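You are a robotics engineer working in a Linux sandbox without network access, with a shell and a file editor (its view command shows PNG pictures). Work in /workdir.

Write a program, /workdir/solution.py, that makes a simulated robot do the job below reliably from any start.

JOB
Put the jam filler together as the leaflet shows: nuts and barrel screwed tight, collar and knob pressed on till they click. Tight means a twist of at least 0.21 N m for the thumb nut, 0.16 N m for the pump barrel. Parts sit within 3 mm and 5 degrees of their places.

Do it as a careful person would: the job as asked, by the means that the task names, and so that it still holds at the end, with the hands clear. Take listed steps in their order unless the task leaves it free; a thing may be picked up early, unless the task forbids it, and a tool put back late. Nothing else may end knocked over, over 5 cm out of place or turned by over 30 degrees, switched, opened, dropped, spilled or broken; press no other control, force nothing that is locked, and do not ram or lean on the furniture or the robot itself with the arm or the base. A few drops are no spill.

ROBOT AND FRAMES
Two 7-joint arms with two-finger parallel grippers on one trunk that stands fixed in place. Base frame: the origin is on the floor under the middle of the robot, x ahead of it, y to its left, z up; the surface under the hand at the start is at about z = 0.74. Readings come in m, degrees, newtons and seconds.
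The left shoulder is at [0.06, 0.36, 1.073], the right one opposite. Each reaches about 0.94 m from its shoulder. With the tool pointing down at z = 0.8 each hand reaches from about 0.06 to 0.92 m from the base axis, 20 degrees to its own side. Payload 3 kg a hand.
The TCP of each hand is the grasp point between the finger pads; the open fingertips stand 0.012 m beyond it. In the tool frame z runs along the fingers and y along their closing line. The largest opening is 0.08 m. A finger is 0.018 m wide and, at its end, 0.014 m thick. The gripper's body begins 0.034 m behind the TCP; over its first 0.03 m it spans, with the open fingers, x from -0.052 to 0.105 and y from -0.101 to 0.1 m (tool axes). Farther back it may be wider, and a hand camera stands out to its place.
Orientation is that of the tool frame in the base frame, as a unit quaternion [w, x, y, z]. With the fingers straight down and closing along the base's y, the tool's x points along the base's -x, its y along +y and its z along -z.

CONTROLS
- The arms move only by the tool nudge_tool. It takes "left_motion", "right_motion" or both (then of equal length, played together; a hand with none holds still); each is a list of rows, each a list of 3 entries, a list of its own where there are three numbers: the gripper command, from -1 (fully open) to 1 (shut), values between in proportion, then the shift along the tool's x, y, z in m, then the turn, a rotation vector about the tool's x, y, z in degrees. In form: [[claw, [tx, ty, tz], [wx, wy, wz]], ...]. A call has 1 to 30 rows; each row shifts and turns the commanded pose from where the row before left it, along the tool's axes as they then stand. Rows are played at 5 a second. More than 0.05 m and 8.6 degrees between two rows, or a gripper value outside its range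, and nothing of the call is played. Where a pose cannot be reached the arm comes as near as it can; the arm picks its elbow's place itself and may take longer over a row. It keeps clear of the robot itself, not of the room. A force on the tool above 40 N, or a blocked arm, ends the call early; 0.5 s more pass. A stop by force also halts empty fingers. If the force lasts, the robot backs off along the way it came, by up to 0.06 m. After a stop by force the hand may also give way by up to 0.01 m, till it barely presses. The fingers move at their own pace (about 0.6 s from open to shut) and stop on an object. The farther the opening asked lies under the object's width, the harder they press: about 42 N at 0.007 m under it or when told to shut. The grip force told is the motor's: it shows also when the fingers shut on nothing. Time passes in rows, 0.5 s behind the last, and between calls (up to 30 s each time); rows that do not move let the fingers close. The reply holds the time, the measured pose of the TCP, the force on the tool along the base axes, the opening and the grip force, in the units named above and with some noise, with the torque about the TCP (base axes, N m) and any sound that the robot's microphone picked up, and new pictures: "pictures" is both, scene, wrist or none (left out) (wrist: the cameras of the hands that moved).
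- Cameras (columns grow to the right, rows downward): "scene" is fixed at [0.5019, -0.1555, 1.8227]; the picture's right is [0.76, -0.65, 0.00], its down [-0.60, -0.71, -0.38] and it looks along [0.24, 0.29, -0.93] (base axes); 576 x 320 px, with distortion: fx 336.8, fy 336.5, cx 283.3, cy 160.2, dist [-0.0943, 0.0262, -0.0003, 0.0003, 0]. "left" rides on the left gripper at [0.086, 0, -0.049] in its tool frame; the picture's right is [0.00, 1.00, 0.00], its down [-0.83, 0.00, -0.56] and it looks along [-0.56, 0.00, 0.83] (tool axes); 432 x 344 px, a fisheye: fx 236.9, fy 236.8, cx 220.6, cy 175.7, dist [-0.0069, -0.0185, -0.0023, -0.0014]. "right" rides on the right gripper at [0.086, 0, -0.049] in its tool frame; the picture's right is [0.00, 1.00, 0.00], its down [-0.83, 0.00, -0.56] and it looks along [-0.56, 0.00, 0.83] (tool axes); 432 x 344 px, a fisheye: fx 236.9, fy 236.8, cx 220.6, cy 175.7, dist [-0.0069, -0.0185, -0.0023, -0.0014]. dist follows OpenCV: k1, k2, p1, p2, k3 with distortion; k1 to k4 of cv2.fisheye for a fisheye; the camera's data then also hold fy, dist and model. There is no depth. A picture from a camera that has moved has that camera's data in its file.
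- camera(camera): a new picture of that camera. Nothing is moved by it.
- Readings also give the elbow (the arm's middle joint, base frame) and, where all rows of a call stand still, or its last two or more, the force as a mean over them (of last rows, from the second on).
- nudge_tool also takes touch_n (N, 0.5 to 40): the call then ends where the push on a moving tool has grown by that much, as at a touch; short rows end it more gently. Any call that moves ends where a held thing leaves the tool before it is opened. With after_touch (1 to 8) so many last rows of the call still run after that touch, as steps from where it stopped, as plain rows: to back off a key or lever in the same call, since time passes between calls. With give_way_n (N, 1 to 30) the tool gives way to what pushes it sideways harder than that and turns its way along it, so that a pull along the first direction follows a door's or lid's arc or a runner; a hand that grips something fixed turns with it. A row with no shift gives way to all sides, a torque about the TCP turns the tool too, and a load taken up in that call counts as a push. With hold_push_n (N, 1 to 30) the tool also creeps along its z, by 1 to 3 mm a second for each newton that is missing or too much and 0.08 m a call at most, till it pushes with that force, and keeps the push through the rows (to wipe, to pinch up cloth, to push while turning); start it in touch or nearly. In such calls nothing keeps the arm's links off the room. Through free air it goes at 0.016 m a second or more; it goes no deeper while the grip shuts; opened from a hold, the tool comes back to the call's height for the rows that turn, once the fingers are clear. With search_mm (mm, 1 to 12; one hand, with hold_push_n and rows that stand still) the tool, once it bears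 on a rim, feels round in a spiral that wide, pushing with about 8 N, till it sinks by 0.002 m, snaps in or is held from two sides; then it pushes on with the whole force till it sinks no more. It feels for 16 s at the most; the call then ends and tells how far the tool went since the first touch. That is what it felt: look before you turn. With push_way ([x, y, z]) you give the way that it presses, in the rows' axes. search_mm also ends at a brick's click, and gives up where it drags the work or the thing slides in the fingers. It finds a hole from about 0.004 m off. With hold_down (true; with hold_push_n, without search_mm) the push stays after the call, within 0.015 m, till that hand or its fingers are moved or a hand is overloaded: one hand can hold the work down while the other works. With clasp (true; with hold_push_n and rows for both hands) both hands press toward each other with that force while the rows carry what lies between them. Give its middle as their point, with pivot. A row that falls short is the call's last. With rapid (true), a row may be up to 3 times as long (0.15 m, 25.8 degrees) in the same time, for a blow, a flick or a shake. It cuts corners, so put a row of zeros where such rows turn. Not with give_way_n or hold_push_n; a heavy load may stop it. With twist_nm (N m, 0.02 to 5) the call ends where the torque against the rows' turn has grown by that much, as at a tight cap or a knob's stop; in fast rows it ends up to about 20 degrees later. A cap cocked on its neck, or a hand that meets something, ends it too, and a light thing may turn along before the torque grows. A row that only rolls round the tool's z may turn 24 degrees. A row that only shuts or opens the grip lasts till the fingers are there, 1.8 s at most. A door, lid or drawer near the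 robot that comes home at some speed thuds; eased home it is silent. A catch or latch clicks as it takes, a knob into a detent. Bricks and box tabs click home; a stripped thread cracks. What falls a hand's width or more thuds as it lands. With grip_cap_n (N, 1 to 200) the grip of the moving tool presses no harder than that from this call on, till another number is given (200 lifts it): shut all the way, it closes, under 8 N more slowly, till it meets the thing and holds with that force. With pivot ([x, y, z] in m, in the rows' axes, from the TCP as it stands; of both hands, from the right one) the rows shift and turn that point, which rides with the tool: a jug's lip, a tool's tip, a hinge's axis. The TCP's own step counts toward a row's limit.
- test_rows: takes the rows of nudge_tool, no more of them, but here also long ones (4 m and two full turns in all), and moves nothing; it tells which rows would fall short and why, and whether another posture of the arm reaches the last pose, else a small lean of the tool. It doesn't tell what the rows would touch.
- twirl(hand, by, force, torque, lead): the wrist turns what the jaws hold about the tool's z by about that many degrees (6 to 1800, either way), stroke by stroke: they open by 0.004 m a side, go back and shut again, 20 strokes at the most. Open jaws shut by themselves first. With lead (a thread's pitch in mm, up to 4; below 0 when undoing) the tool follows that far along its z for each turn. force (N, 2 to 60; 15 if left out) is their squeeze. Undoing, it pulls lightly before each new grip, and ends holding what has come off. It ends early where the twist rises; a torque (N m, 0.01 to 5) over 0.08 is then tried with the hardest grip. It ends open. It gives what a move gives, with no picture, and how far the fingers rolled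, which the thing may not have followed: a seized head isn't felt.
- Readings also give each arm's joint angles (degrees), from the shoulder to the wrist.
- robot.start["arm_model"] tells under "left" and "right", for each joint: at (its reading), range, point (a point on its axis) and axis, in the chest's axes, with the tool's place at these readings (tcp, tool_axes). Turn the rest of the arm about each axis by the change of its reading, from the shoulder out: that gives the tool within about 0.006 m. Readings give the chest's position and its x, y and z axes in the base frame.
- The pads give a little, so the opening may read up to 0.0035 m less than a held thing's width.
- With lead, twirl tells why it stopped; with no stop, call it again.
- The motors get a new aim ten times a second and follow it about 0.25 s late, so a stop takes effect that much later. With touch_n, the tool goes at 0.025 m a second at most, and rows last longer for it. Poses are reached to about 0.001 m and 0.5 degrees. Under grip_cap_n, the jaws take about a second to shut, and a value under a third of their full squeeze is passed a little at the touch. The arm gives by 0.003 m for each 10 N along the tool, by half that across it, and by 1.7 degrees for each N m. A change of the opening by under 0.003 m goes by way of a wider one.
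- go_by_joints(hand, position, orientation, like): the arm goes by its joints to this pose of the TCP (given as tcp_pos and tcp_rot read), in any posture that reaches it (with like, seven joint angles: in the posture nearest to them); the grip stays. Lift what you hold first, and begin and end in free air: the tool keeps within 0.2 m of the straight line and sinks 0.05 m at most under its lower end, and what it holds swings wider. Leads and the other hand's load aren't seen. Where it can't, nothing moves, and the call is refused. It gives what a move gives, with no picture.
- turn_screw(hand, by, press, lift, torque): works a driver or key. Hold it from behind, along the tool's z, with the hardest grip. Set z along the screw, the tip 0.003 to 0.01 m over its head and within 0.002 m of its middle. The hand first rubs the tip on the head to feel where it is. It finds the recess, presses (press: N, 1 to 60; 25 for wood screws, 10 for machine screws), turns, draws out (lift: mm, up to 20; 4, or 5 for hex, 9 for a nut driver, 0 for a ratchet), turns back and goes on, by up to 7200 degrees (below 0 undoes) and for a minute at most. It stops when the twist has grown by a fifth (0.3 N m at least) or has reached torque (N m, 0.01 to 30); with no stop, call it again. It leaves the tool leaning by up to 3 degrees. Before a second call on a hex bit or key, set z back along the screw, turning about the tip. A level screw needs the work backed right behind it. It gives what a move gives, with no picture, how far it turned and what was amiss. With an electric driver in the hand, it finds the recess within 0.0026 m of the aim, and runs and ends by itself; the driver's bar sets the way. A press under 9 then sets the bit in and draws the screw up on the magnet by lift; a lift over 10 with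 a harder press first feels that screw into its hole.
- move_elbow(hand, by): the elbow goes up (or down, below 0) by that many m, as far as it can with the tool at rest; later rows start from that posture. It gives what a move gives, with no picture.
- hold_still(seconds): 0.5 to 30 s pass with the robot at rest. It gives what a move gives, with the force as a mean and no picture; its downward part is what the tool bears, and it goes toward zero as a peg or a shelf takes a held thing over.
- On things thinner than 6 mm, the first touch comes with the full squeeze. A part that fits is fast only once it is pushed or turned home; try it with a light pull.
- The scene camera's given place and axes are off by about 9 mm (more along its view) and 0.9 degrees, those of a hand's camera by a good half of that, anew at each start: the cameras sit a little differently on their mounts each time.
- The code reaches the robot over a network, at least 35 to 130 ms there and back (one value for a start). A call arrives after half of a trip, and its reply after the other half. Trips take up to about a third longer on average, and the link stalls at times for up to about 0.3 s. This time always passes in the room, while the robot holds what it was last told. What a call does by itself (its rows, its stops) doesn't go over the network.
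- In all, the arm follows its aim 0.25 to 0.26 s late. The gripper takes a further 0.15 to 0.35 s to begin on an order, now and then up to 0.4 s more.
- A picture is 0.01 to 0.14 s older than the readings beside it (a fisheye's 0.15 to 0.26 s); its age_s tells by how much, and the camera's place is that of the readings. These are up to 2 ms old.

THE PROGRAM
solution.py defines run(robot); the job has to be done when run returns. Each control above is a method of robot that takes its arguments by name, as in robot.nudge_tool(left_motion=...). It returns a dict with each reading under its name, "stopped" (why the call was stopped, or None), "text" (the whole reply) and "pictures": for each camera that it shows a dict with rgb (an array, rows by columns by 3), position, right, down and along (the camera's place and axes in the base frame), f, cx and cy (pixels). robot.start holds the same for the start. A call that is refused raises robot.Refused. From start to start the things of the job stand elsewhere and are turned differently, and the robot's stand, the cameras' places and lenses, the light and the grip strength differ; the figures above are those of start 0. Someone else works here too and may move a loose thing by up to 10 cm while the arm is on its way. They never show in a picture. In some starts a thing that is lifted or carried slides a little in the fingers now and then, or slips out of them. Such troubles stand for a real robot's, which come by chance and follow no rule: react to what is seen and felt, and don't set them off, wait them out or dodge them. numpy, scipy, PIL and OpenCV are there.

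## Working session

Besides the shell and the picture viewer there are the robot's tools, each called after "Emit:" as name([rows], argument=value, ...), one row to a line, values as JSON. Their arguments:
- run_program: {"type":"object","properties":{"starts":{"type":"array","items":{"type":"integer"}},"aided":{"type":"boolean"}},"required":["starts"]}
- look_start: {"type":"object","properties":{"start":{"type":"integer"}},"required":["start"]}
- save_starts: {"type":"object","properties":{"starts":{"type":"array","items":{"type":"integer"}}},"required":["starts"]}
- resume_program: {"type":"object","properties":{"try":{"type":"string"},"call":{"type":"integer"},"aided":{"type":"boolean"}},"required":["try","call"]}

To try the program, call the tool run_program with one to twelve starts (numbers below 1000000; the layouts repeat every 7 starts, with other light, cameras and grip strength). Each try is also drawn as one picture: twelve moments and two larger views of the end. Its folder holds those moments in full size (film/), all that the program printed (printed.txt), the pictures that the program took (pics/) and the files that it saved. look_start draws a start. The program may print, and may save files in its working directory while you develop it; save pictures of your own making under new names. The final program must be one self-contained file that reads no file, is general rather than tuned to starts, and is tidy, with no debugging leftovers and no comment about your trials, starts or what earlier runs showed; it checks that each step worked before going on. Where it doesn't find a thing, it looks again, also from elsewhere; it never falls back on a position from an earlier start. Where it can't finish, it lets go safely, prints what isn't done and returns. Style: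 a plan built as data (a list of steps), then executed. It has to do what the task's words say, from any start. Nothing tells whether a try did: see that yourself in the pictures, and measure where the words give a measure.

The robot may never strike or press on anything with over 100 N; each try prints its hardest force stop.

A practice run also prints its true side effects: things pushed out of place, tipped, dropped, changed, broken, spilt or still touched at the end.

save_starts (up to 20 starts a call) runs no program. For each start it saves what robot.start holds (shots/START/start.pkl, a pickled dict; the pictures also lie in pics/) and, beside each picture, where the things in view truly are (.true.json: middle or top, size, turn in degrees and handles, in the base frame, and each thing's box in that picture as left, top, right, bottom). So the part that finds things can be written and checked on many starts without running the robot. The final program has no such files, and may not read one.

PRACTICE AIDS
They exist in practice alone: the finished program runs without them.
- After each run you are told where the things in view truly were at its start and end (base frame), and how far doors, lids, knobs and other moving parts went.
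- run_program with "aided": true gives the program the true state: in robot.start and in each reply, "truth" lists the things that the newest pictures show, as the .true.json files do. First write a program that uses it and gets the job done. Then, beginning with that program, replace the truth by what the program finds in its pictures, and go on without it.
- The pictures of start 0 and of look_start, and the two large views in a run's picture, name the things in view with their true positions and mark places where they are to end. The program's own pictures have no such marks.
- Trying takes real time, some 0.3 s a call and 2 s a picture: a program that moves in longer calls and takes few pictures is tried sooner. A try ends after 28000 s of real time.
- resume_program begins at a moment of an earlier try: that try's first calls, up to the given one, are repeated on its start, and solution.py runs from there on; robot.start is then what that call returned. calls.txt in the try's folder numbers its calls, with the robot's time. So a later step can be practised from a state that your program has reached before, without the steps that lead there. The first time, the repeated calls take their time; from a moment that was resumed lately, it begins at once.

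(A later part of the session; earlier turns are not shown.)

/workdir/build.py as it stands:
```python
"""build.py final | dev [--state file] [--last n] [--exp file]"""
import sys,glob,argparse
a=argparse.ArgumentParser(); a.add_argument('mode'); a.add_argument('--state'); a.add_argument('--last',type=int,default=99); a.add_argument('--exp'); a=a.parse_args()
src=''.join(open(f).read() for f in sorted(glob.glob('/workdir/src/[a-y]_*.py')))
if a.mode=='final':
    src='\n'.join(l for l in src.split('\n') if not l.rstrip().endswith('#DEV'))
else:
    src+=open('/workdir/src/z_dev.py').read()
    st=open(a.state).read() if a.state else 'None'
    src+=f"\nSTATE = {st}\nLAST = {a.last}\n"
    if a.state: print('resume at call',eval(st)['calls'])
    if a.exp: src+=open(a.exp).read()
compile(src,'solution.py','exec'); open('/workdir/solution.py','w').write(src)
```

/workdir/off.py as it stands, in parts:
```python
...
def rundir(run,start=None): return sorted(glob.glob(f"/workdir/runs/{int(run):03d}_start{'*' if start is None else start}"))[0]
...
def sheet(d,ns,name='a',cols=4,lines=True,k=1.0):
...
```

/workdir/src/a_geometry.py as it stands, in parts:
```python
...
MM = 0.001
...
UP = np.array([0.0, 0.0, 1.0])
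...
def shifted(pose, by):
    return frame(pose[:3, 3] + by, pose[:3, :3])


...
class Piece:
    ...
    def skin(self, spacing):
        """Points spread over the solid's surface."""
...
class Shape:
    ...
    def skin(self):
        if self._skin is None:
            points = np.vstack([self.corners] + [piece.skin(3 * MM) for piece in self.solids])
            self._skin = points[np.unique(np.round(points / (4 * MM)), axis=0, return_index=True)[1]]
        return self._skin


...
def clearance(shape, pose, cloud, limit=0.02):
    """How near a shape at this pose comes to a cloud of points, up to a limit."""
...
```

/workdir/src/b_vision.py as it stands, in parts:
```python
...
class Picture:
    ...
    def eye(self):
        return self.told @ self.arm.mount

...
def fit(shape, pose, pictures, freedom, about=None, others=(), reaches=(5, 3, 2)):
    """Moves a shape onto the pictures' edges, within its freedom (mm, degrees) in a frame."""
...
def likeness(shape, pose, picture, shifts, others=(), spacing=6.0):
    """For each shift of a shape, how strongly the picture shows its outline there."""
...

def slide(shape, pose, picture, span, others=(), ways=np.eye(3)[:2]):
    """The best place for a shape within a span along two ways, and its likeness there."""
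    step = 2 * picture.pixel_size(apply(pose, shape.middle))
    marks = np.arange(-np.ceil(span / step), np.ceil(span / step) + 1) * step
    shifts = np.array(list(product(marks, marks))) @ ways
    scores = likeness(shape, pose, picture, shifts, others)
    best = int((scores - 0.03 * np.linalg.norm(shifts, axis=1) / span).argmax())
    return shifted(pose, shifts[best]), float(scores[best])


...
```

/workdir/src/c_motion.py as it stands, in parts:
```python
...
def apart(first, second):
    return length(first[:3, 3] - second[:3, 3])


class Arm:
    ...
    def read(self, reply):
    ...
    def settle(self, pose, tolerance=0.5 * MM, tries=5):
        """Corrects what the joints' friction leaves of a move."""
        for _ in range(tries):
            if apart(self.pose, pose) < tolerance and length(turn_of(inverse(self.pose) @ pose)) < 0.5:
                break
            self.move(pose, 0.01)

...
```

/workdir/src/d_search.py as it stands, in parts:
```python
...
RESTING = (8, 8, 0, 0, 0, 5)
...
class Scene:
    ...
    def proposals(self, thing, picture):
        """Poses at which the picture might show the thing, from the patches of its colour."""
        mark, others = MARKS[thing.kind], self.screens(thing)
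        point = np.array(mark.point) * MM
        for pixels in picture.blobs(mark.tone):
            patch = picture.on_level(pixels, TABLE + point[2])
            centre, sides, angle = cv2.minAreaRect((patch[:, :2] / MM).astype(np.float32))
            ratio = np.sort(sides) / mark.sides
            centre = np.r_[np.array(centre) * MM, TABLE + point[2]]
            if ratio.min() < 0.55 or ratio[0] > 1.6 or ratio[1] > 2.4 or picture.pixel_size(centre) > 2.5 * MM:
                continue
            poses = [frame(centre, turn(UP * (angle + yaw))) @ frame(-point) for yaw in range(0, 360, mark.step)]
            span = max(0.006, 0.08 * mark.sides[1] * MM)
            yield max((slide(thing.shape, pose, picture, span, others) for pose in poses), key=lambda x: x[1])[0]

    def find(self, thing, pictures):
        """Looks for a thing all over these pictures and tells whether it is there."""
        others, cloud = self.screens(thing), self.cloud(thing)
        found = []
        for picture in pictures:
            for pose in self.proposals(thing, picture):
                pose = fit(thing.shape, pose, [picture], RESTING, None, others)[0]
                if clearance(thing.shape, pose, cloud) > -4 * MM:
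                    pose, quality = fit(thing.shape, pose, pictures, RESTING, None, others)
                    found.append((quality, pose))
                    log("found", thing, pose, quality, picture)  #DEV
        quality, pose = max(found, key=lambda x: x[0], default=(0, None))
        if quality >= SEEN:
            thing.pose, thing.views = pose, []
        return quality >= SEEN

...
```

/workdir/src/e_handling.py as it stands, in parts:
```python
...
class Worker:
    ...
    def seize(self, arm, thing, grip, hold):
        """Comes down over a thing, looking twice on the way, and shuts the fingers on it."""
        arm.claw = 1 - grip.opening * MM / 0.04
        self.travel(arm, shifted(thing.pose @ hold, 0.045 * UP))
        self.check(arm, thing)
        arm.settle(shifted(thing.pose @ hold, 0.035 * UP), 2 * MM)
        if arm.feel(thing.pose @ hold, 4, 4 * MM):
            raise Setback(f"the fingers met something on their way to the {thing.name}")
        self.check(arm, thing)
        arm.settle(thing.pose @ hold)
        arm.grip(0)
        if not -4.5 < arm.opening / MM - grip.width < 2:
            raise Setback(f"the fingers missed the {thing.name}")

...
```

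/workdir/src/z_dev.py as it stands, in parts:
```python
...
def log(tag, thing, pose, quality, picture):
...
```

Emit:
run_program(starts=[5], aided=true)

```text
start 5: the program ran to its end; ended at 198 s after 109 calls; force stops 0; side effects: none; picture: runs/009_start5/film.png
truly, at the start (base frame, m): filler base middle [0.832, 0.165, 0.784], turned -93.0 degrees; pump block middle [0.916, 0.458, 0.756], turned -89.0 degrees; jam nozzle middle [0.824, -0.04, 0.762], turned -112.0 degrees; jam nozzle middle [0.798, -0.104, 0.762], turned -112.0 degrees; valve cage middle [0.647, 0.508, 0.758], turned -123.0 degrees; valve ball middle [0.757, -0.185, 0.759], turned -112.0 degrees; jam hopper middle [0.847, -0.216, 0.796], turned -112.0 degrees; hopper lid middle [0.663, 0.402, 0.757], turned -98.0 degrees; piston middle [0.921, -0.074, 0.802], turned -112.0 degrees; thumb nut middle [0.691, 0.272, 0.747], turned -70.0 degrees; thumb nut middle [0.804, 0.485, 0.747], turned -97.0 degrees; pump barrel middle [0.897, -0.134, 0.783], turned -112.0 degrees; barrel collar middle [0.648, 0.027, 0.748], turned -77.0 degrees; pump knob middle [0.625, -0.101, 0.755], turned -114.0 degrees; draining board middle [0.836, -0.136, 0.752], turned -112.0 degrees
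truly, at the end (base frame, m): filler base middle [0.685, 0.168, 0.784], turned -67.0 degrees; pump block middle [0.916, 0.458, 0.756], turned -89.0 degrees; jam nozzle middle [0.824, -0.04, 0.762], turned -112.0 degrees; jam nozzle middle [0.798, -0.104, 0.762], turned -112.0 degrees; valve cage middle [0.647, 0.508, 0.758], turned -123.0 degrees; valve ball middle [0.757, -0.185, 0.759], turned -112.0 degrees; jam hopper middle [0.847, -0.216, 0.796], turned -112.0 degrees; hopper lid middle [0.663, 0.402, 0.757], turned -98.0 degrees; piston middle [0.921, -0.074, 0.802], turned -112.0 degrees; thumb nut middle [0.65, 0.299, 0.747], turned -163.0 degrees; thumb nut middle [0.721, 0.542, 0.747], turned -127.0 degrees; pump barrel middle [0.897, -0.134, 0.783], turned -112.0 degrees; barrel collar middle [0.686, -0.039, 0.748], turned -78.0 degrees; pump knob middle [0.625, -0.101, 0.755], turned -114.0 degrees; jam filler leaflet middle [1.111, 0.318, 0.873], turned -88.0 degrees

    self.set_down(self.fetch(thing, spot, self.arms), spot)
                  ~~~~~~~~~~^^^^^^^^^^^^^^^^^^^^^^^^
  File "solution.py", line 1043, in fetch
    self.pick(arm, thing, grip, hold)
    ~~~~~~~~~^^^^^^^^^^^^^^^^^^^^^^^^
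  File "solution.py", line 1009, in pick
    self.seize(arm, thing, grip, hold)
    ~~~~~~~~~~^^^^^^^^^^^^^^^^^^^^^^^^
  File "solution.py", line 998, in seize
    self.check(arm, thing)
    ~~~~~~~~~~^^^^^^^^^^^^
  File "solution.py", line 992, in check
    raise Setback(f"the {thing.name} is not where it was")
<run_path>.Setback: the right nut is not where it was

step 3 time 198.2 pics 29 real 254
```

```bash
cd /workdir; grep -v "found" runs/009_start5/log.txt | cut -c1-210 | head -120
```

```text
   0.0 ===== 0 find the parts
   1.3 #1 l hold_still {'seconds': 0.5} [ 599.6  357.3 1096.4] y0.0 t0.0 F -0.7 -0.4 0.4 M 0.0 -0.01 -0.02 w 80.2 0.0
   1.3 MARK 0  call 1
   3.2 #2 r 7  [ 439.5 -389.3 1043. ] y0.0 t0.2 F -0.3 0.0 0.3 M 0.0 0.02 -0.01 w 80.0 0.1
   5.0 #3 l 6  [685.7 436.6 990.5] y7.0 t0.1 F 0.1 -0.5 -0.6 M 0.0 -0.02 0.01 w 80.2 0.0
   8.7 #5 l 14  [698.3 -40.5 989.1] y-32.0 t0.3 F 0.9 -0.2 0.4 M -0.01 -0.03 0.03 w 80.2 0.0
  10.9 #7 l 8  [692.5 199.8 989.1] y-14.5 t0.4 F -0.4 0.0 0.2 M 0.01 -0.01 0.0 w 80.2 0.0
  13.1 #9 l 5  [783.8 183.  928.1] y-13.6 t0.2 F -0.6 0.6 -0.2 M 0.02 -0.03 0.03 w 80.2 0.0
  16.3 #11 l 13  [797.  152.9 898.9] y61.2 t10.1 F -0.6 0.6 -1.0 M 0.02 0.0 0.0 w 80.2 0.1
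  20.4 #13 l 17  [805.6 181.  865.4] y-53.9 t15.0 F 0.2 -0.1 0.5 M -0.02 0.04 0.01 w 80.2 0.1
  23.0 #15 l 10  [816.9 200.7 900.4] y-108.8 t10.3 F 0.0 -0.4 0.1 M 0.03 -0.02 0.0 w 80.2 0.0
  26.4 #17 l 14  [803.4 182.7 901.8] y176.0 t24.9 F 0.0 -0.6 -0.1 M 0.0 0.01 -0.04 w 80.2 0.0
  26.4 calibrated left 0.944 [ -2.6852   1.1305 -12.096 ] [-0.7619 -0.1074 -0.0857]
  26.4 front 0.552
  26.4 ===== 1 draw the base within reach
  57.5 #19 l hold_still {'seconds': 0.5} [803.4 182.8 901.8] y176.1 t24.9 F -0.5 0.7 1.0 M 0.01 -0.03 0.01 w 80.2 0.0
  57.5 MARK 1  call 19
  57.5 tow (-82, 25, 66) [-0.1841  0.0098  0.    ] [0.7211 0.1818] -42.422
  57.5 choose base left 47.113 (-3.332228931197136, array([-0.5813, -9.9831,  0.    ]))
  65.3 #20 l 27  [860.5 245.9 855.5] y-3.1 t9.8 F -0.1 -0.2 -0.2 M 0.03 0.01 -0.01 w 31.8 0.1
  65.3    confirm base q 0.94 pic 8 [830.8 165.9 740. ] yaw -93.4 lean [0. 0.] d [-1.   0.5  0. ] err [-1.2  0.9  1.8] tyaw -93.0 ttilt 0
  66.4 #22 l 2  [860.4 246.4 843.3] y-3.2 t10.0 F 0.4 0.6 0.4 M -0.01 -0.02 -0.03 w 31.8 0.1
  68.7 #23 l 9 {'touch_n': 4} [860.  245.9 808.1] y-3.6 t10.2 F -0.2 0.1 -1.0 M 0.01 0.0 -0.02 w 31.8 0.1
  68.7    confirm base q 0.97 pic 9 [830.8 165.4 740. ] yaw -93.4 lean [0. 0.] d [-0.  -0.5  0. ] err [-1.2  0.4  1.8] tyaw -93.0 ttilt 0
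  69.8 #25 l 1  [860.1 246.3 809.4] y-3.6 t9.8 F 0.2 -0.3 -0.3 M 0.01 0.01 0.01 w 31.8 0.1
  70.5 #26 l 1  [859.9 246.  809.1] y-3.1 t10.2 F 0.2 0.5 -0.2 M -0.06 0.01 0.02 w 31.8 0.0
  71.6 #27 l 1  [859.9 245.8 809.2] y-3.1 t10.2 F -0.2 -0.7 -0.2 M -0.01 0.02 0.02 w 7.5 39.1
  76.8 #28 l 23  [681.2 255.7 809.1] y-3.0 t10.4 F 7.8 -4.3 -0.4 M 0.03 -0.13 0.03 w 7.1 39.1
  78.6 #29 l 1  [681.2 255.7 809.1] y-2.9 t10.4 F 0.4 -0.5 0.9 M -0.02 -0.04 0.01 w 27.5 0.1
  79.9 #30 l 4  [678.6 256.6 849. ] y-2.9 t10.4 F 0.2 -0.6 -0.8 M -0.01 -0.01 0.04 w 27.5 0.1
  81.5 #31 l 5  [673.3 193.8 934.8] y-15.3 t0.3 F -0.6 -0.2 -0.1 M -0.01 0.0 0.03 w 27.5 0.2
  81.5 tow (82, 25, 66) [-0.0642 -0.0334 -0.    ] [0.6781 0.1669] -66.698
  81.5 aside collar [0.6472 0.0289 0.74  ] [ 0.6854 -0.0387  0.74  ]
  81.5 choose collar left 49.939 (-27.917043687098726, array([ 0., -0.,  0.]))
  88.6 #33 l 9  [647.7  28.9 800.7] y-28.4 t0.2 F 0.0 -0.1 0.0 M 0.05 0.0 -0.02 w 55.4 0.0
  88.6    confirm collar q 0.91 pic 11 [647.5  28.4 740. ] yaw 2.4 lean [0. 0.] d [ 0.4 -0.5  0. ] err [-0.5  1.4 -0. ] tyaw -77.0 ttilt 0
  89.4 #35 l 1  [648.2  29.6 791.5] y-27.2 t0.1 F 0.0 0.7 1.0 M 0.0 0.02 -0.03 w 55.4 0.0
  91.8 #36 l 9 {'touch_n': 4} [646.8  27.5 757. ] y-27.7 t0.4 F -0.1 -0.3 0.5 M -0.01 0.01 -0.02 w 55.4 0.0
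  91.8    confirm collar q 0.90 pic 12 [647.4  27.6 740. ] yaw 1.2 lean [0. 0.] d [-0.2 -0.8  0. ] err [-0.6  0.6 -0. ] tyaw -77.0 ttilt 0
  92.7 #38 l 1  [646.9  27.2 756.3] y-28.8 t0.4 F -0.2 0.0 -0.2 M -0.01 -0.03 0.01 w 55.4 0.1
  93.4 #39 l 1  [648.2  28.3 755.2] y-28.8 t0.2 F -0.4 -0.2 0.4 M 0.01 0.02 0.02 w 55.4 0.0
  94.2 #40 l 1  [647.1  27.5 756.4] y-28.2 t0.3 F 0.7 0.6 0.4 M 0.04 0.0 -0.01 w 55.4 0.1
  94.9 #41 l 1  [647.5  27.5 756.6] y-28.8 t0.2 F -0.3 0.5 0.0 M -0.01 0.03 0.02 w 55.4 0.1
  95.7 #42 l 1  [646.9  28.4 756.5] y-28.7 t0.2 F -0.2 -0.5 0.3 M 0.0 0.01 -0.02 w 55.4 0.0
  97.3 #43 l 1  [647.3  29.  756.1] y-28.8 t0.0 F 1.0 0.8 0.0 M -0.02 0.02 0.0 w 35.6 39.0
  99.4 #44 l 6  [685.  -38.8 768.9] y-29.5 t0.3 F -0.7 -1.3 0.6 M 0.02 0.0 -0.01 w 35.6 38.7
  99.4    held collar q 0.92 pic 13 [685.5 -39.  752.6] yaw 0.5 lean [-0.1  0.3] d [-0.1  0.1 -0.2] err [-0.4 -0.  -0.5] tyaw -77.0 ttilt 0
 102.1 #46 l 10 {'touch_n': 2} [685.1 -37.8 756. ] y-30.1 t0.3 F -0.1 0.2 0.1 M -0.03 -0.01 0.04 w 35.6 39.2 stopped in row 10 (left hand): the force on the tool changed by as much as was asked; the commanded p
 103.3 #47 l 1  [685.2 -37.9 756. ] y-30.1 t0.5 F -0.7 0.1 -0.1 M -0.01 0.0 -0.04 w 47.1 0.0
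 104.6 #48 l 4  [685.5 -37.4 796.5] y-30.1 t0.5 F 1.4 0.3 -0.3 M -0.03 0.02 -0.01 w 47.1 0.1
 104.6 choose base left 49.94 (-17.266026720800653, array([ 0., -0.,  0.]))
 108.1 #49 l 10  [797.8 134.2 854.4] y-17.2 t0.3 F -0.1 0.1 -0.1 M 0.0 0.02 -0.03 w 32.1 0.1
 108.1    confirm base q 0.95 pic 14 [723.7 178.8 740. ] yaw -47.3 lean [0. 0.] d [-0.1  0.6  0. ] err [-0.3  0.8  1.8] tyaw -47.0 ttilt 0
 109.5 #51 l 2  [797.8 135.2 843.3] y-17.2 t0.3 F -0.7 -0.1 0.3 M 0.03 0.01 -0.01 w 32.1 0.0
 111.8 #52 l 9 {'touch_n': 4} [797.7 136.3 808. ] y-17.8 t0.4 F -0.4 -0.4 0.6 M 0.02 0.05 0.01 w 32.1 0.0
 111.8    confirm base q 0.98 pic 15 [723.6 179.4 740. ] yaw -47.4 lean [0. 0.] d [-0.1  0.6  0. ] err [-0.4  1.4  1.8] tyaw -47.0 ttilt 0
 112.8 #54 l 1  [797.9 135.7 809.2] y-17.1 t0.3 F 1.2 0.1 -0.3 M 0.0 0.03 0.04 w 32.1 0.2
 113.9 #55 l 1  [798.2 135.5 810. ] y-17.1 t0.2 F 0.0 -0.9 1.7 M -0.07 0.0 0.0 w 7.6 39.2
 116.5 #56 l 10  [737.1 101.7 809.6] y-17.2 t0.3 F 11.2 0.9 -0.5 M 0.03 0.12 -0.03 w 7.3 39.1
 118.0 #57 l 1  [736.9 101.6 809.5] y-17.4 t0.2 F -1.8 0.1 -0.5 M 0.0 -0.03 -0.01 w 27.5 0.1
 119.3 #58 l 4  [733.4 100.9 849. ] y-16.9 t0.1 F -0.1 -0.3 0.0 M 0.01 0.0 0.01 w 27.5 0.2
 121.1 #59 l 6  [631.6 181.1 936.1] y-17.2 t0.3 F 0.2 -0.1 -0.6 M -0.01 0.03 0.01 w 27.5 0.0
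 121.1 tow (-82, 25, 66) [0.0121 0.0076 0.    ] [0.6856 0.1703] -67.56
 121.1 choose base left 49.812 (-3.788685736180156, array([ 0., -0.,  0.]))
 124.2 #61 l 5  [664.6 247.4 851.4] y-4.0 t0.1 F -1.2 0.7 -0.1 M 0.01 0.01 -0.02 w 32.2 0.1
 124.2    confirm base q 0.95 pic 17 [678.3 163.4 740. ] yaw -63.9 lean [0. 0.] d [-0.8  0.   0. ] err [-0.7  0.4  1.8] tyaw -64.0 ttilt 0
 125.2 #63 l 1  [665.4 248.  845.8] y-4.0 t0.1 F -0.4 0.5 -0.5 M 0.0 0.02 -0.02 w 32.2 0.1
 127.7 #64 l 10 {'touch_n': 4} [665.9 248.7 809. ] y-4.0 t0.1 F -0.5 1.0 0.4 M -0.03 -0.01 0.01 w 32.2 0.1
 127.7    confirm base q 0.95 pic 18 [678.4 163.5 740. ] yaw -63.9 lean [0. 0.] d [0.1 0.1 0. ] err [-0.6  0.5  1.8] tyaw -64.0 ttilt 0
 128.7 #66 l 1  [664.7 247.5 809.4] y-3.7 t0.3 F 0.8 0.5 -0.2 M -0.01 0.01 -0.01 w 32.2 0.0
 129.5 #67 l 1  [664.  248.2 808. ] y-3.7 t0.3 F 0.0 -0.1 0.7 M 0.01 0.02 -0.04 w 32.2 0.1
 130.2 #68 l 1  [665.3 247.3 809.6] y-4.2 t0.5 F 0.4 -0.1 0.0 M -0.02 0.01 0.01 w 32.2 0.0
 131.0 #69 l 1  [664.5 248.3 808.6] y-3.7 t0.4 F 0.1 0.0 0.3 M -0.01 -0.03 0.0 w 32.2 0.2
 131.7 #70 l 1  [664.4 249.  808.8] y-4.2 t0.3 F -0.4 -0.3 -1.0 M -0.03 -0.02 -0.01 w 32.2 0.1
 132.9 #71 l 1  [664.3 248.2 809.3] y-4.2 t0.2 F -1.7 -1.9 -0.5 M 0.05 0.04 -0.01 w 7.7 38.2
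 133.8 #72 l 2  [674.2 253.4 809.1] y-4.5 t0.2 F -7.2 -6.4 0.3 M 0.13 0.15 -0.03 w 7.7 38.8
 135.2 #73 l 1  [674.3 253.3 809.2] y-4.5 t0.2 F -0.7 -0.1 0.5 M 0.01 -0.03 0.0 w 27.5 0.0
 136.5 #74 l 4  [676.9 256.3 849.2] y-4.0 t0.4 F 0.0 0.4 0.4 M 0.0 0.0 -0.02 w 27.5 0.0
 138.1 #75 l 5  [639.8 181.3 935.6] y-16.8 t0.3 F 0.0 0.0 -0.3 M -0.01 -0.02 0.02 w 27.5 0.1
 138.1 ===== 2 calibrate the right camera
 139.4 #77 l hold_still {'seconds': 0.5} [640.  181.7 935.3] y-16.7 t0.2 F 0.2 0.1 0.1 M 0.0 -0.01 0.0 w 27.5 0.1
 139.4 MARK 2  call 77
 142.1 #78 l 10  [ 440.1  392.2 1044.2] y-0.2 t0.2 F 0.4 0.2 1.0 M -0.02 0.0 -0.02 w 27.5 0.0
 146.3 #79 r 17  [650.3 140.5 927.1] y40.0 t0.2 F -0.6 0.6 0.5 M -0.01 -0.03 0.03 w 80.0 0.1
 149.5 #81 r 13  [649.8 168.5 896.9] y-34.9 t9.9 F 0.4 -0.5 -0.7 M 0.02 -0.02 -0.02 w 80.0 0.0
 153.7 #83 r 18  [667.6 149.8 867. ] y80.4 t15.1 F 0.0 -0.3 -0.1 M -0.02 -0.01 0.01 w 80.0 0.1
 156.4 #85 r 10  [687.4 135.2 901.6] y135.1 t9.8 F 0.1 -0.1 -0.4 M 0.05 -0.01 -0.01 w 80.0 0.0
 159.8 #87 r 14  [667.3 146.8 902.8] y-149.8 t24.9 F -0.4 -0.4 0.0 M 0.03 0.01 -0.02 w 80.0 0.1
 159.8 calibrated right 0.938 [-0.3639  0.1224 -5.3157] [-0.0469  0.7295 -0.9643]
 159.8 ===== 3 draw the block within reach
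 163.0 #89 r hold_still {'seconds': 0.5} [667.2 146.8 902.8] y-149.8 t24.9 F -0.3 -0.1 0.3 M -0.02 0.0 0.0 w 80.0 0.1
 163.0 MARK 3  call 89
 163.0 aside left nut [0.8045 0.4847 0.74  ] [0.721  0.5413 0.74  ]
 163.0 choose left nut left 47.647 (12.718890217440077, array([ 0., -0.,  0.]))
 171.9 #90 r 30  [ 449.1 -372.  1035.4] y7.0 t1.1 F 0.1 0.3 -0.3 M 0.0 0.0 0.03 w 80.0 0.1
 172.8 #91 r 2  [ 441.2 -390.  1041. ] y0.3 t0.3 F -0.9 0.0 0.8 M 0.0 0.02 0.01 w 80.0 0.0
 176.8 #92 l 15  [805.1 485.2 802. ] y12.7 t0.4 F 0.0 -0.5 1.2 M 0.04 -0.01 0.0 w 45.5 0.0
 176.8    confirm left nut q 0.95 pic 25 [804.2 485.  740. ] yaw 13.4 lean [0. 0.] d [-0.3  0.4  0. ] err [0.2 0.  0.3] tyaw -97.0 ttilt 0
 178.0 #94 l 2  [804.3 486.3 789.6] y13.6 t0.2 F 0.0 0.9 -0.3 M -0.03 -0.03 -0.01 w 45.5 0.0
 180.3 #95 l 9 {'touch_n': 4} [803.5 485.  754.9] y13.6 t0.3 F 0.2 -0.8 0.4 M 0.01 0.01 0.0 w 45.5 0.1
 180.3    confirm left nut q 0.63 pic 26 [803.6 485.1 740. ] yaw 14.5 lean [0. 0.] d [-0.6  0.1  0. ] err [-0.4  0.1  0.3] tyaw -97.0 ttilt 0
 181.3 #97 l 1  [804.1 485.5 754.6] y14.7 t0.3 F 0.4 -0.9 0.0 M 0.01 0.0 -0.01 w 45.5 0.0
 182.0 #98 l 1  [803.9 485.6 755.3] y14.7 t0.3 F 0.3 -0.1 0.6 M 0.0 -0.01 -0.03 w 45.5 0.1
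 182.8 #99 l 1  [804.6 484.9 754.9] y15.2 t0.6 F 1.2 1.1 0.0 M 0.02 0.03 0.01 w 45.5 0.1
 183.5 #100 l 1  [804.  484.4 755.3] y14.8 t0.3 F -0.6 -0.9 0.8 M -0.01 -0.04 0.0 w 45.5 0.0
 184.3 #101 l 1  [803.4 485.4 754.2] y14.8 t0.3 F -0.1 -0.2 0.3 M 0.01 -0.03 0.01 w 45.5 0.0
 185.9 #102 l 1  [803.8 485.1 754.3] y14.8 t0.5 F 0.7 -1.0 -0.1 M -0.02 0.0 -0.01 w 26.9 39.4
 188.3 #103 l 8  [720.5 539.8 765.4] y-14.7 t0.3 F -0.5 0.0 0.6 M 0.01 -0.02 0.0 w 26.9 39.3
 188.3    held left nut q 0.98 pic 27 [720.7 539.9 751.3] yaw -14.7 lean [-0.7 -1.9] d [-0.1  0.2  0.2] err [ 0.5 -0.  -0.4] tyaw -127.0 ttilt 0
 191.0 #105 l 9 {'touch_n': 2} [720.7 541.9 754.1] y-15.1 t0.2 F -0.4 0.5 -0.5 M 0.0 0.03 0.01 w 26.9 38.9 stopped in row 9 (left hand): the force on the tool changed by as much as was asked; the commanded pose
 192.5 #106 l 1  [720.7 541.9 754.1] y-15.1 t0.2 F -0.2 0.4 -0.7 M -0.03 0.03 -0.01 w 39.0 0.1
 193.8 #107 l 4  [721.9 541.8 793.4] y-15.1 t0.2 F -0.4 -0.2 -0.1 M 0.0 0.01 0.0 w 39.0 0.2
 193.8 aside right nut [0.8045 0.4847 0.74  ] [0.721  0.4813 0.74  ]
 193.8 choose right nut left 47.883 (12.689793189027654, array([ 0., -0.,  0.]))
 198.2 #108 l 10  [803.  486.9 801. ] y12.6 t0.2 F 0.0 -0.1 1.3 M -0.01 0.0 0.04 w 45.9 0.0
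 198.2    confirm right nut q 0.03 pic 28 [802.  483.4 740. ] yaw 12.7 lean [0. 0.] d [-2.5 -1.3  0. ] err [ 81.  -58.6   0.3] tyaw -127.0 ttilt 0
 198.2 Traceback (most recent call last):
  File "solution.py", line 1368, in run
    try: _run(robot)
         ~~~~^^^^^^^
```

```bash
cd /workdir && python3 - <<'E'
s=open('src/a_geometry.py').read()
s=s.replace("points = np.vstack([self.corners] + [piece.skin(3 * MM) for piece in self.solids])","points = np.vstack([self.corners] + [[piece.middle, *piece.skin(3 * MM)] for piece in self.solids])")
open('src/a_geometry.py','w').write(s)
s=open('src/e_handling.py').read()
s=s.replace("""        arm.settle(shifted(thing.pose @ hold, 0.035 * UP), 2 * MM)
""","""        arm.settle(shifted(thing.pose @ hold, 0.045 * UP), 3 * MM)
""").replace("        arm.settle(thing.pose @ hold)\n","        arm.settle(thing.pose @ hold, 0.8 * MM, 3)\n")
open('src/e_handling.py','w').write(s)
s=open('src/d_search.py').read()
s=s.replace("""            for pose in self.proposals(thing, picture):
                pose = fit(thing.shape, pose, [picture], RESTING, None, others)[0]
                if clearance(thing.shape, pose, cloud) > -4 * MM:
                    pose, quality""","""            for pose in self.proposals(thing, picture):
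                pose, quality = fit(thing.shape, pose, [picture], RESTING, None, others)
                fresh = all(apart(pose, earlier) > 3 * MM for _, earlier in found)
                if fresh and quality > 0.4 and clearance(thing.shape, pose, cloud) > -4 * MM:
                    pose, quality""")
s=s.replace("""            yield max((slide(thing.shape, pose, picture, span, others) for pose in poses), key=lambda x: x[1])[0]""","""            if len(poses) > 4:
                poses = sorted(poses, key=lambda pose: -slide(thing.shape, pose, picture, 3 * MM, (), 12)[1])[:3]
            yield max((slide(thing.shape, pose, picture, span, others) for pose in poses), key=lambda x: x[1])[0]""")
open('src/d_search.py','w').write(s)
s=open('src/b_vision.py').read()
s=s.replace("def slide(shape, pose, picture, span, others=(), ways=np.eye(3)[:2]):\n    \"\"\"The best place for a shape within a span along two ways, and its likeness there.\"\"\"","def slide(shape, pose, picture, span, others=(), spacing=6.0):\n    \"\"\"The best place for a shape within a level span, and its likeness there.\"\"\"")
s=s.replace("shifts = np.array(list(product(marks, marks))) @ ways\n    scores = likeness(shape, pose, picture, shifts, others)","shifts = np.array(list(product(marks, marks, [0])))\n    scores = likeness(shape, pose, picture, shifts, others, spacing)")
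open('src/b_vision.py','w').write(s)
E
cat > lg <<'E'
#!/bin/bash
# lg run start [from-regex] : brief log ; V=1 for all calls
f=$(ls -d /workdir/runs/$(printf %03d $((10#$1)))_start$2)/log.txt
if [ -n "$3" ]; then cmd="sed -n /$3/,\$p"; else cmd=cat; fi
if [ -n "$V" ]; then $cmd $f | grep -v ' found '; else $cmd $f | grep -v ' found \|MARK' | awk '!/ #[0-9]+ / || /stopped|sound|click|twirl|search|hold_push|thud/'; fi | sed 's/stopped in row \([0-9]*\) ([a-z]* hand): the force on the tool changed by as much as was asked.*/TOUCH\1/; s/ lean \[0\. 0\.\]//; s/  */ /g' | cut -c1-${W:-200}
E
chmod +x lg; python3 build.py dev
```

```text
(no output)
```

Emit:
run_program(starts=[5,1], aided=true)

```text
start 5: the program ran to its end; ended at 95 s after 40 calls; force stops 1, the hardest at 40 N; side effects: filler foot is still touched; picture: runs/010_start5/film.png
truly, at the start (base frame, m): filler base middle [0.832, 0.165, 0.784], turned -93.0 degrees; pump block middle [0.916, 0.458, 0.756], turned -89.0 degrees; jam nozzle middle [0.824, -0.04, 0.762], turned -112.0 degrees; jam nozzle middle [0.798, -0.104, 0.762], turned -112.0 degrees; valve cage middle [0.647, 0.508, 0.758], turned -123.0 degrees; valve ball middle [0.757, -0.185, 0.759], turned -112.0 degrees; jam hopper middle [0.847, -0.216, 0.796], turned -112.0 degrees; hopper lid middle [0.663, 0.402, 0.757], turned -98.0 degrees; piston middle [0.921, -0.074, 0.802], turned -112.0 degrees; thumb nut middle [0.691, 0.272, 0.747], turned -70.0 degrees; thumb nut middle [0.804, 0.485, 0.747], turned -97.0 degrees; pump barrel middle [0.897, -0.134, 0.783], turned -112.0 degrees; barrel collar middle [0.648, 0.027, 0.748], turned -77.0 degrees; pump knob middle [0.625, -0.101, 0.755], turned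 -114.0 degrees; draining board middle [0.836, -0.136, 0.752], turned -112.0 degrees
truly, at the end (base frame, m): filler base middle [0.734, 0.174, 0.784], turned -50.0 degrees; pump block middle [0.916, 0.458, 0.756], turned -89.0 degrees; jam nozzle middle [0.824, -0.04, 0.762], turned -112.0 degrees; jam nozzle middle [0.798, -0.104, 0.762], turned -112.0 degrees; valve cage middle [0.647, 0.508, 0.758], turned -123.0 degrees; valve ball middle [0.757, -0.185, 0.759], turned -112.0 degrees; jam hopper middle [0.847, -0.216, 0.796], turned -112.0 degrees; hopper lid middle [0.663, 0.402, 0.757], turned -98.0 degrees; piston middle [0.921, -0.074, 0.802], turned -112.0 degrees; thumb nut middle [0.78, 0.37, 0.747], turned -39.0 degrees; thumb nut middle [0.804, 0.485, 0.747], turned -97.0 degrees; pump barrel middle [0.897, -0.134, 0.783], turned -112.0 degrees; barrel collar middle [0.648, 0.027, 0.748], turned -77.0 degrees; pump knob middle [0.625, -0.101, 0.755], turned -114.0 degrees; jam filler leaflet middle [1.111, 0.318, 0.873], turned -88.0 degrees; draining board middle [0.836, -0.136, 0.752], turned -112.0 degrees
~~~~^^^^^^^^^^^^^^^^^^^^^^^^^^^^^^^^^^^^^^^^^^^^^^^^^^^^^^^^^^^^^^^^^^^^^^^^^^^^^^^^^^^^^^
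  File "solution.py", line 695, in move
    self.follow(self.line(self.pose, pose, step), **options)
    ~~~~~~~~~~~^^^^^^^^^^^^^^^^^^^^^^^^^^^^^^^^^^^^^^^^^^^^^
  File "solution.py", line 692, in follow
    raise Setback(f"the {self.side} hand did not arrive ({self.stopped or 'out of reach'})")
<run_path>.Setback: the left hand did not arrive (stopped in row 23 (left hand): the force on the tool passed its limit at 40 N (the readings are from after the stop); the commanded pose is now the measured one)

step 1 time 95.4 pics 13 real 117

start 1: the program ran to its end; ended at 74 s after 26 calls; force stops 0; side effects: none; picture: runs/010_start1/film.png
truly, at the start (base frame, m): filler base middle [0.757, 0.166, 0.784], turned -62.0 degrees; pump block middle [0.87, 0.479, 0.756], turned -108.0 degrees; jam nozzle middle [0.747, -0.043, 0.762], turned -87.0 degrees; jam nozzle middle [0.75, -0.113, 0.762], turned -87.0 degrees; valve cage middle [0.775, 0.49, 0.758], turned -79.0 degrees; valve ball middle [0.747, -0.203, 0.759], turned -87.0 degrees; jam hopper middle [0.842, -0.194, 0.796], turned -87.0 degrees; hopper lid middle [0.672, 0.452, 0.757], turned -77.0 degrees; piston middle [0.85, -0.033, 0.802], turned -87.0 degrees; thumb nut middle [0.7, 0.338, 0.747], turned -94.0 degrees; thumb nut middle [0.877, 0.343, 0.747], turned -88.0 degrees; pump barrel middle [0.853, -0.098, 0.783], turned -87.0 degrees; barrel collar middle [0.586, 0.006, 0.748], turned -89.0 degrees; pump knob middle [0.64, -0.087, 0.755], turned -95.0 degrees
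truly, at the end (base frame, m): filler base middle [0.714, 0.172, 0.784], turned -74.0 degrees; pump block middle [0.87, 0.479, 0.756], turned -108.0 degrees; jam nozzle middle [0.747, -0.043, 0.762], turned -87.0 degrees; jam nozzle middle [0.75, -0.113, 0.762], turned -87.0 degrees; valve cage middle [0.775, 0.49, 0.758], turned -79.0 degrees; valve ball middle [0.747, -0.203, 0.759], turned -87.0 degrees; jam hopper middle [0.842, -0.194, 0.796], turned -87.0 degrees; hopper lid middle [0.672, 0.452, 0.757], turned -77.0 degrees; piston middle [0.85, -0.033, 0.802], turned -87.0 degrees; thumb nut middle [0.7, 0.338, 0.747], turned -94.0 degrees; thumb nut middle [0.877, 0.343, 0.747], turned -88.0 degrees; pump barrel middle [0.853, -0.098, 0.783], turned -87.0 degrees; barrel collar middle [0.586, 0.006, 0.748], turned -89.0 degrees; pump knob middle [0.64, -0.087, 0.755], turned -95.0 degrees; draining board middle [0.799, -0.126, 0.752], turned -87.0 degrees; jam filler leaflet middle [1.127, 0.285, 0.873], turned -92.0 degrees
(thing.pose, np.array(grip.point) * MM)), 0.008)
    ~~~~~~~~^^^^^^^^^^^^^^^^^^^^^^^^^^^^^^^^^^^^^^^^^^^^^^^^^^^^^^^^^^^^^^^^^^^^^^^^^^^^^^^^^^^^^^
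  File "solution.py", line 695, in move
    self.follow(self.line(self.pose, pose, step), **options)
    ~~~~~~~~~~~^^^^^^^^^^^^^^^^^^^^^^^^^^^^^^^^^^^^^^^^^^^^^
  File "solution.py", line 692, in follow
    raise Setback(f"the {self.side} hand did not arrive ({self.stopped or 'out of reach'})")
<run_path>.Setback: the left hand did not arrive (stopped in row 12 (left hand): the held thing left the tool; the commanded pose is now the measured one)

step 1 time 73.9 pics 10 real 94
```

```bash
cd /workdir; ./lg 10 5 '=====.3' | head -50; echo; ./lg 10 1 | grep -v "confirm base"| head -50
```

```text
 0.0 ===== 0 find the parts
 27.2 calibrated left 0.941 [11.389 -0.8264 -4.8272] [-0.4255 -0.6604 0.844 ]
 27.2 front 0.546
 27.2 ===== 1 draw the base within reach
 58.3 tow (82, 25, 66) [-0.0894 -0.0038 0. ] [0.6952 0.1809] -84.817
 58.3 choose base left 47.214 (-17.514654033188606, array([-3.0095, -9.5364, 0. ]))
 73.9 #26 l 12 [737. 104.5 808. ] y-17.3 t10.0 F -0.3 1.0 0.5 M 0.03 -0.02 -0.02 w 0.1 17.0 stopped in row 12 (left hand): the held thing left the tool; the commanded pose is now the measured one
 73.9 Traceback (most recent call last):
 File "solution.py", line 1371, in run
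 try: _run(robot)
 ~~~~^^^^^^^
 File "solution.py", line 1294, in run
 action(worker, *details)
 ~~~~~~^^^^^^^^^^^^^^^^^^
 File "solution.py", line 1179, in draw_base_in
 worker.drag(base, Grip(stud, 8, 12, ALL_ROUND, (0, 10, 20, 30)), by, path[-1])
 ~~~~~~~~~~~^^^^^^^^^^^^^^^^^^^^^^^^^^^^^^^^^^^^^^^^^^^^^^^^^^^^^^^^^^^^^^^^^^^
 File "solution.py", line 1090, in drag
 arm.move(shifted(arm.pose, handle + by - apply(thing.pose, np.array(grip.point) * MM)), 0.008)
 ~~~~~~~~^^^^^^^^^^^^^^^^^^^^^^^^^^^^^^^^^^^^^^^^^^^^^^^^^^^^^^^^^^^^^^^^^^^^^^^^^^^^^^^^^^^^^^
 File "solution.py", line 695, in move
 self.follow(self.line(self.pose, pose, step), **options)
 ~~~~~~~~~~~^^^^^^^^^^^^^^^^^^^^^^^^^^^^^^^^^^^^^^^^^^^^^
 File "solution.py", line 692, in follow
 raise Setback(f"the {self.side} hand did not arrive ({self.stopped or 'out of reach'})")
<run_path>.Setback: the left hand did not arrive (stopped in row 12 (left hand): the held thing left the tool; the commanded pose is now the measured one)
```

```bash
cd /workdir && V=1 ./lg 10 5 'tow' | head -24; echo; V=1 ./lg 10 1 tow | head -12; python3 -c "
from off import *
sheet(rundir(10,5),[8,9,10,11,12],cols=5)"; ls runs/010_start5/film
```

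```text
 56.7 tow (-82, 25, 66) [-0.1845 0.01 0. ] [0.721 0.1818] -42.502
 56.7 aside right nut [0.6915 0.2739 0.74 ] [0.781 0.3703 0.74 ]
 56.7 choose right nut left 47.881 (-14.924596687201273, array([ 0., -0., 0.]))
 67.3 #20 l 29 [690.8 273.5 799.8] y-15.1 t0.3 F -0.9 0.1 -0.5 M -0.01 -0.02 -0.01 w 46.2 0.1
 67.3 confirm right nut q 1.00 pic 8 [689.7 272.5 740. ] yaw -1.2 d [-1.8 -1.4 0. ] err [-1.3 0.5 0.3] tyaw -70.0 ttilt 0
 68.2 #22 l 1 [689.9 273.3 801. ] y-15.9 t0.1 F 0.6 1.8 0.4 M 0.01 0.02 0.01 w 46.2 0.0
 71.1 #23 l 12 {'touch_n': 4} [689.4 271.9 755.4] y-16.4 t0.1 F -0.1 -0.4 0.0 M -0.01 0.0 -0.04 w 46.2 0.0
 71.1 confirm right nut q 0.83 pic 9 [690.4 272.5 740. ] yaw -3.0 d [0.7 0. 0. ] err [-0.6 0.5 0.3] tyaw -70.0 ttilt 0
 72.0 #25 l 1 [690.3 271.9 755. ] y-18.5 t0.3 F -0.2 -0.2 0.9 M 0.04 -0.01 -0.01 w 46.2 0.0
 73.6 #26 l 1 [690.4 272.3 754.7] y-18.4 t0.3 F -0.2 0.6 -0.3 M -0.05 0.01 0.02 w 26.6 38.7
 76.0 #27 l 8 [782. 370.7 767.8] y0.0 t0.2 F 0.1 -0.8 -0.1 M 0.03 -0.03 0.0 w 26.5 38.9
 76.0 held right nut q 0.98 pic 10 [781. 370.8 753.1] yaw 15.0 lean [ 0. -2.3] d [-0.5 0.1 -0. ] err [-1.3 -0.2 0.4] tyaw -39.0 ttilt 2
 78.8 #29 l 10 {'touch_n': 2} [779.6 369.7 755.9] y0.0 t0.3 F -0.6 0.3 0.2 M 0.01 -0.01 0.0 w 26.5 39.3 TOUCH10
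 79.9 #30 l 1 [779.6 369.7 755.9] y0.0 t0.3 F 0.0 -0.4 -1.0 M -0.04 -0.02 0.0 w 38.6 0.0
 81.3 #31 l 4 [779.7 370.3 794.8] y0.0 t0.1 F 0.9 -0.7 0.0 M -0.03 0.02 -0.01 w 38.6 0.1
 81.3 choose base left 47.119 (-3.5288649839978916, array([-0.6155, -9.981 , 0. ]))
 83.8 #32 l 8 [861.7 245.7 852.8] y-3.5 t9.9 F 0.5 1.3 -1.0 M 0.02 0.0 0.02 w 31.7 0.0
 83.8 confirm base q 0.96 pic 11 [830. 164.6 740. ] yaw -93.6 d [-2. -0.7 0. ] err [-2. -0.4 1.8] tyaw -93.0 ttilt 0
 86.7 #34 l 11 {'touch_n': 4} [859.9 244.4 810.5] y-3.5 t9.9 F 1.2 -0.1 -0.4 M 0.01 -0.01 -0.06 w 31.7 0.0
 86.7 confirm base q 0.97 pic 12 [830.8 165.4 740. ] yaw -93.6 d [0.8 0.7 0. ] err [-1.2 0.4 1.8] tyaw -93.0 ttilt 0
 87.8 #36 l 1 [859.6 245.8 809.2] y-3.9 t10.3 F 0.9 -0.1 0.4 M -0.03 0.0 -0.04 w 31.7 0.1
 88.5 #37 l 1 [859.7 246.1 808.3] y-3.8 t10.4 F 0.4 -0.5 0.3 M -0.01 0.01 -0.01 w 31.7 0.1
 89.2 #38 l 1 [860.6 245.1 809.6] y-3.5 t9.9 F 0.2 0.0 1.0 M 0.0 0.0 0.0 w 31.7 0.0
 90.4 #39 l 1 [860.6 245.5 809.7] y-3.5 t9.9 F 0.6 1.8 0.3 M -0.12 0.03 0.09 w 7.2 38.7

 58.3 tow (82, 25, 66) [-0.0894 -0.0038 0. ] [0.6952 0.1809] -84.817
 58.3 choose base left 47.214 (-17.514654033188606, array([-3.0095, -9.5364, 0. ]))
 65.5 #20 l 25 [816.7 105.1 853. ] y-17.7 t10.1 F -0.4 -0.4 0.3 M 0.01 0.04 0.01 w 31.3 0.1
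 65.5 confirm base q 0.95 pic 8 [757.9 168.6 740. ] yaw -62.7 d [0.9 2. 0. ] err [0.9 2.6 1.8] tyaw -62.0 ttilt 0
 68.6 #22 l 12 {'touch_n': 4} [816.5 107.9 811.1] y-17.7 t10.2 F 0.8 0.7 0.4 M 0.0 0.01 -0.01 w 31.3 0.1
 68.6 confirm base q 0.90 pic 9 [757.9 168.2 740. ] yaw -62.5 d [ 0. -0.4 0. ] err [0.9 2.2 1.8] tyaw -62.0 ttilt 0
 69.7 #24 l 1 [817.7 107. 808.9] y-17.7 t10.1 F 0.7 0.3 -0.5 M 0.0 -0.02 0.01 w 31.3 0.1
 70.9 #25 l 1 [817.5 106.4 808.8] y-17.3 t9.9 F -1.0 -2.1 0.1 M -0.02 -0.06 0.01 w 7.3 22.0
 73.9 #26 l 12 [737. 104.5 808. ] y-17.3 t10.0 F -0.3 1.0 0.5 M 0.03 -0.02 -0.02 w 0.1 17.0 stopped in row 12 (left hand): the held thing left the tool; the commanded pose is now the measured one
 73.9 Traceback (most recent call last):
 File "solution.py", line 1371, in run
 try: _run(robot)
00_0s.png
01_5s.png
02_11s.png
03_17s.png
04_23s.png
05_57s.png
06_74s.png
07_79s.png
08_84s.png
09_89s.png
10_95s.png
11_95s.png
```

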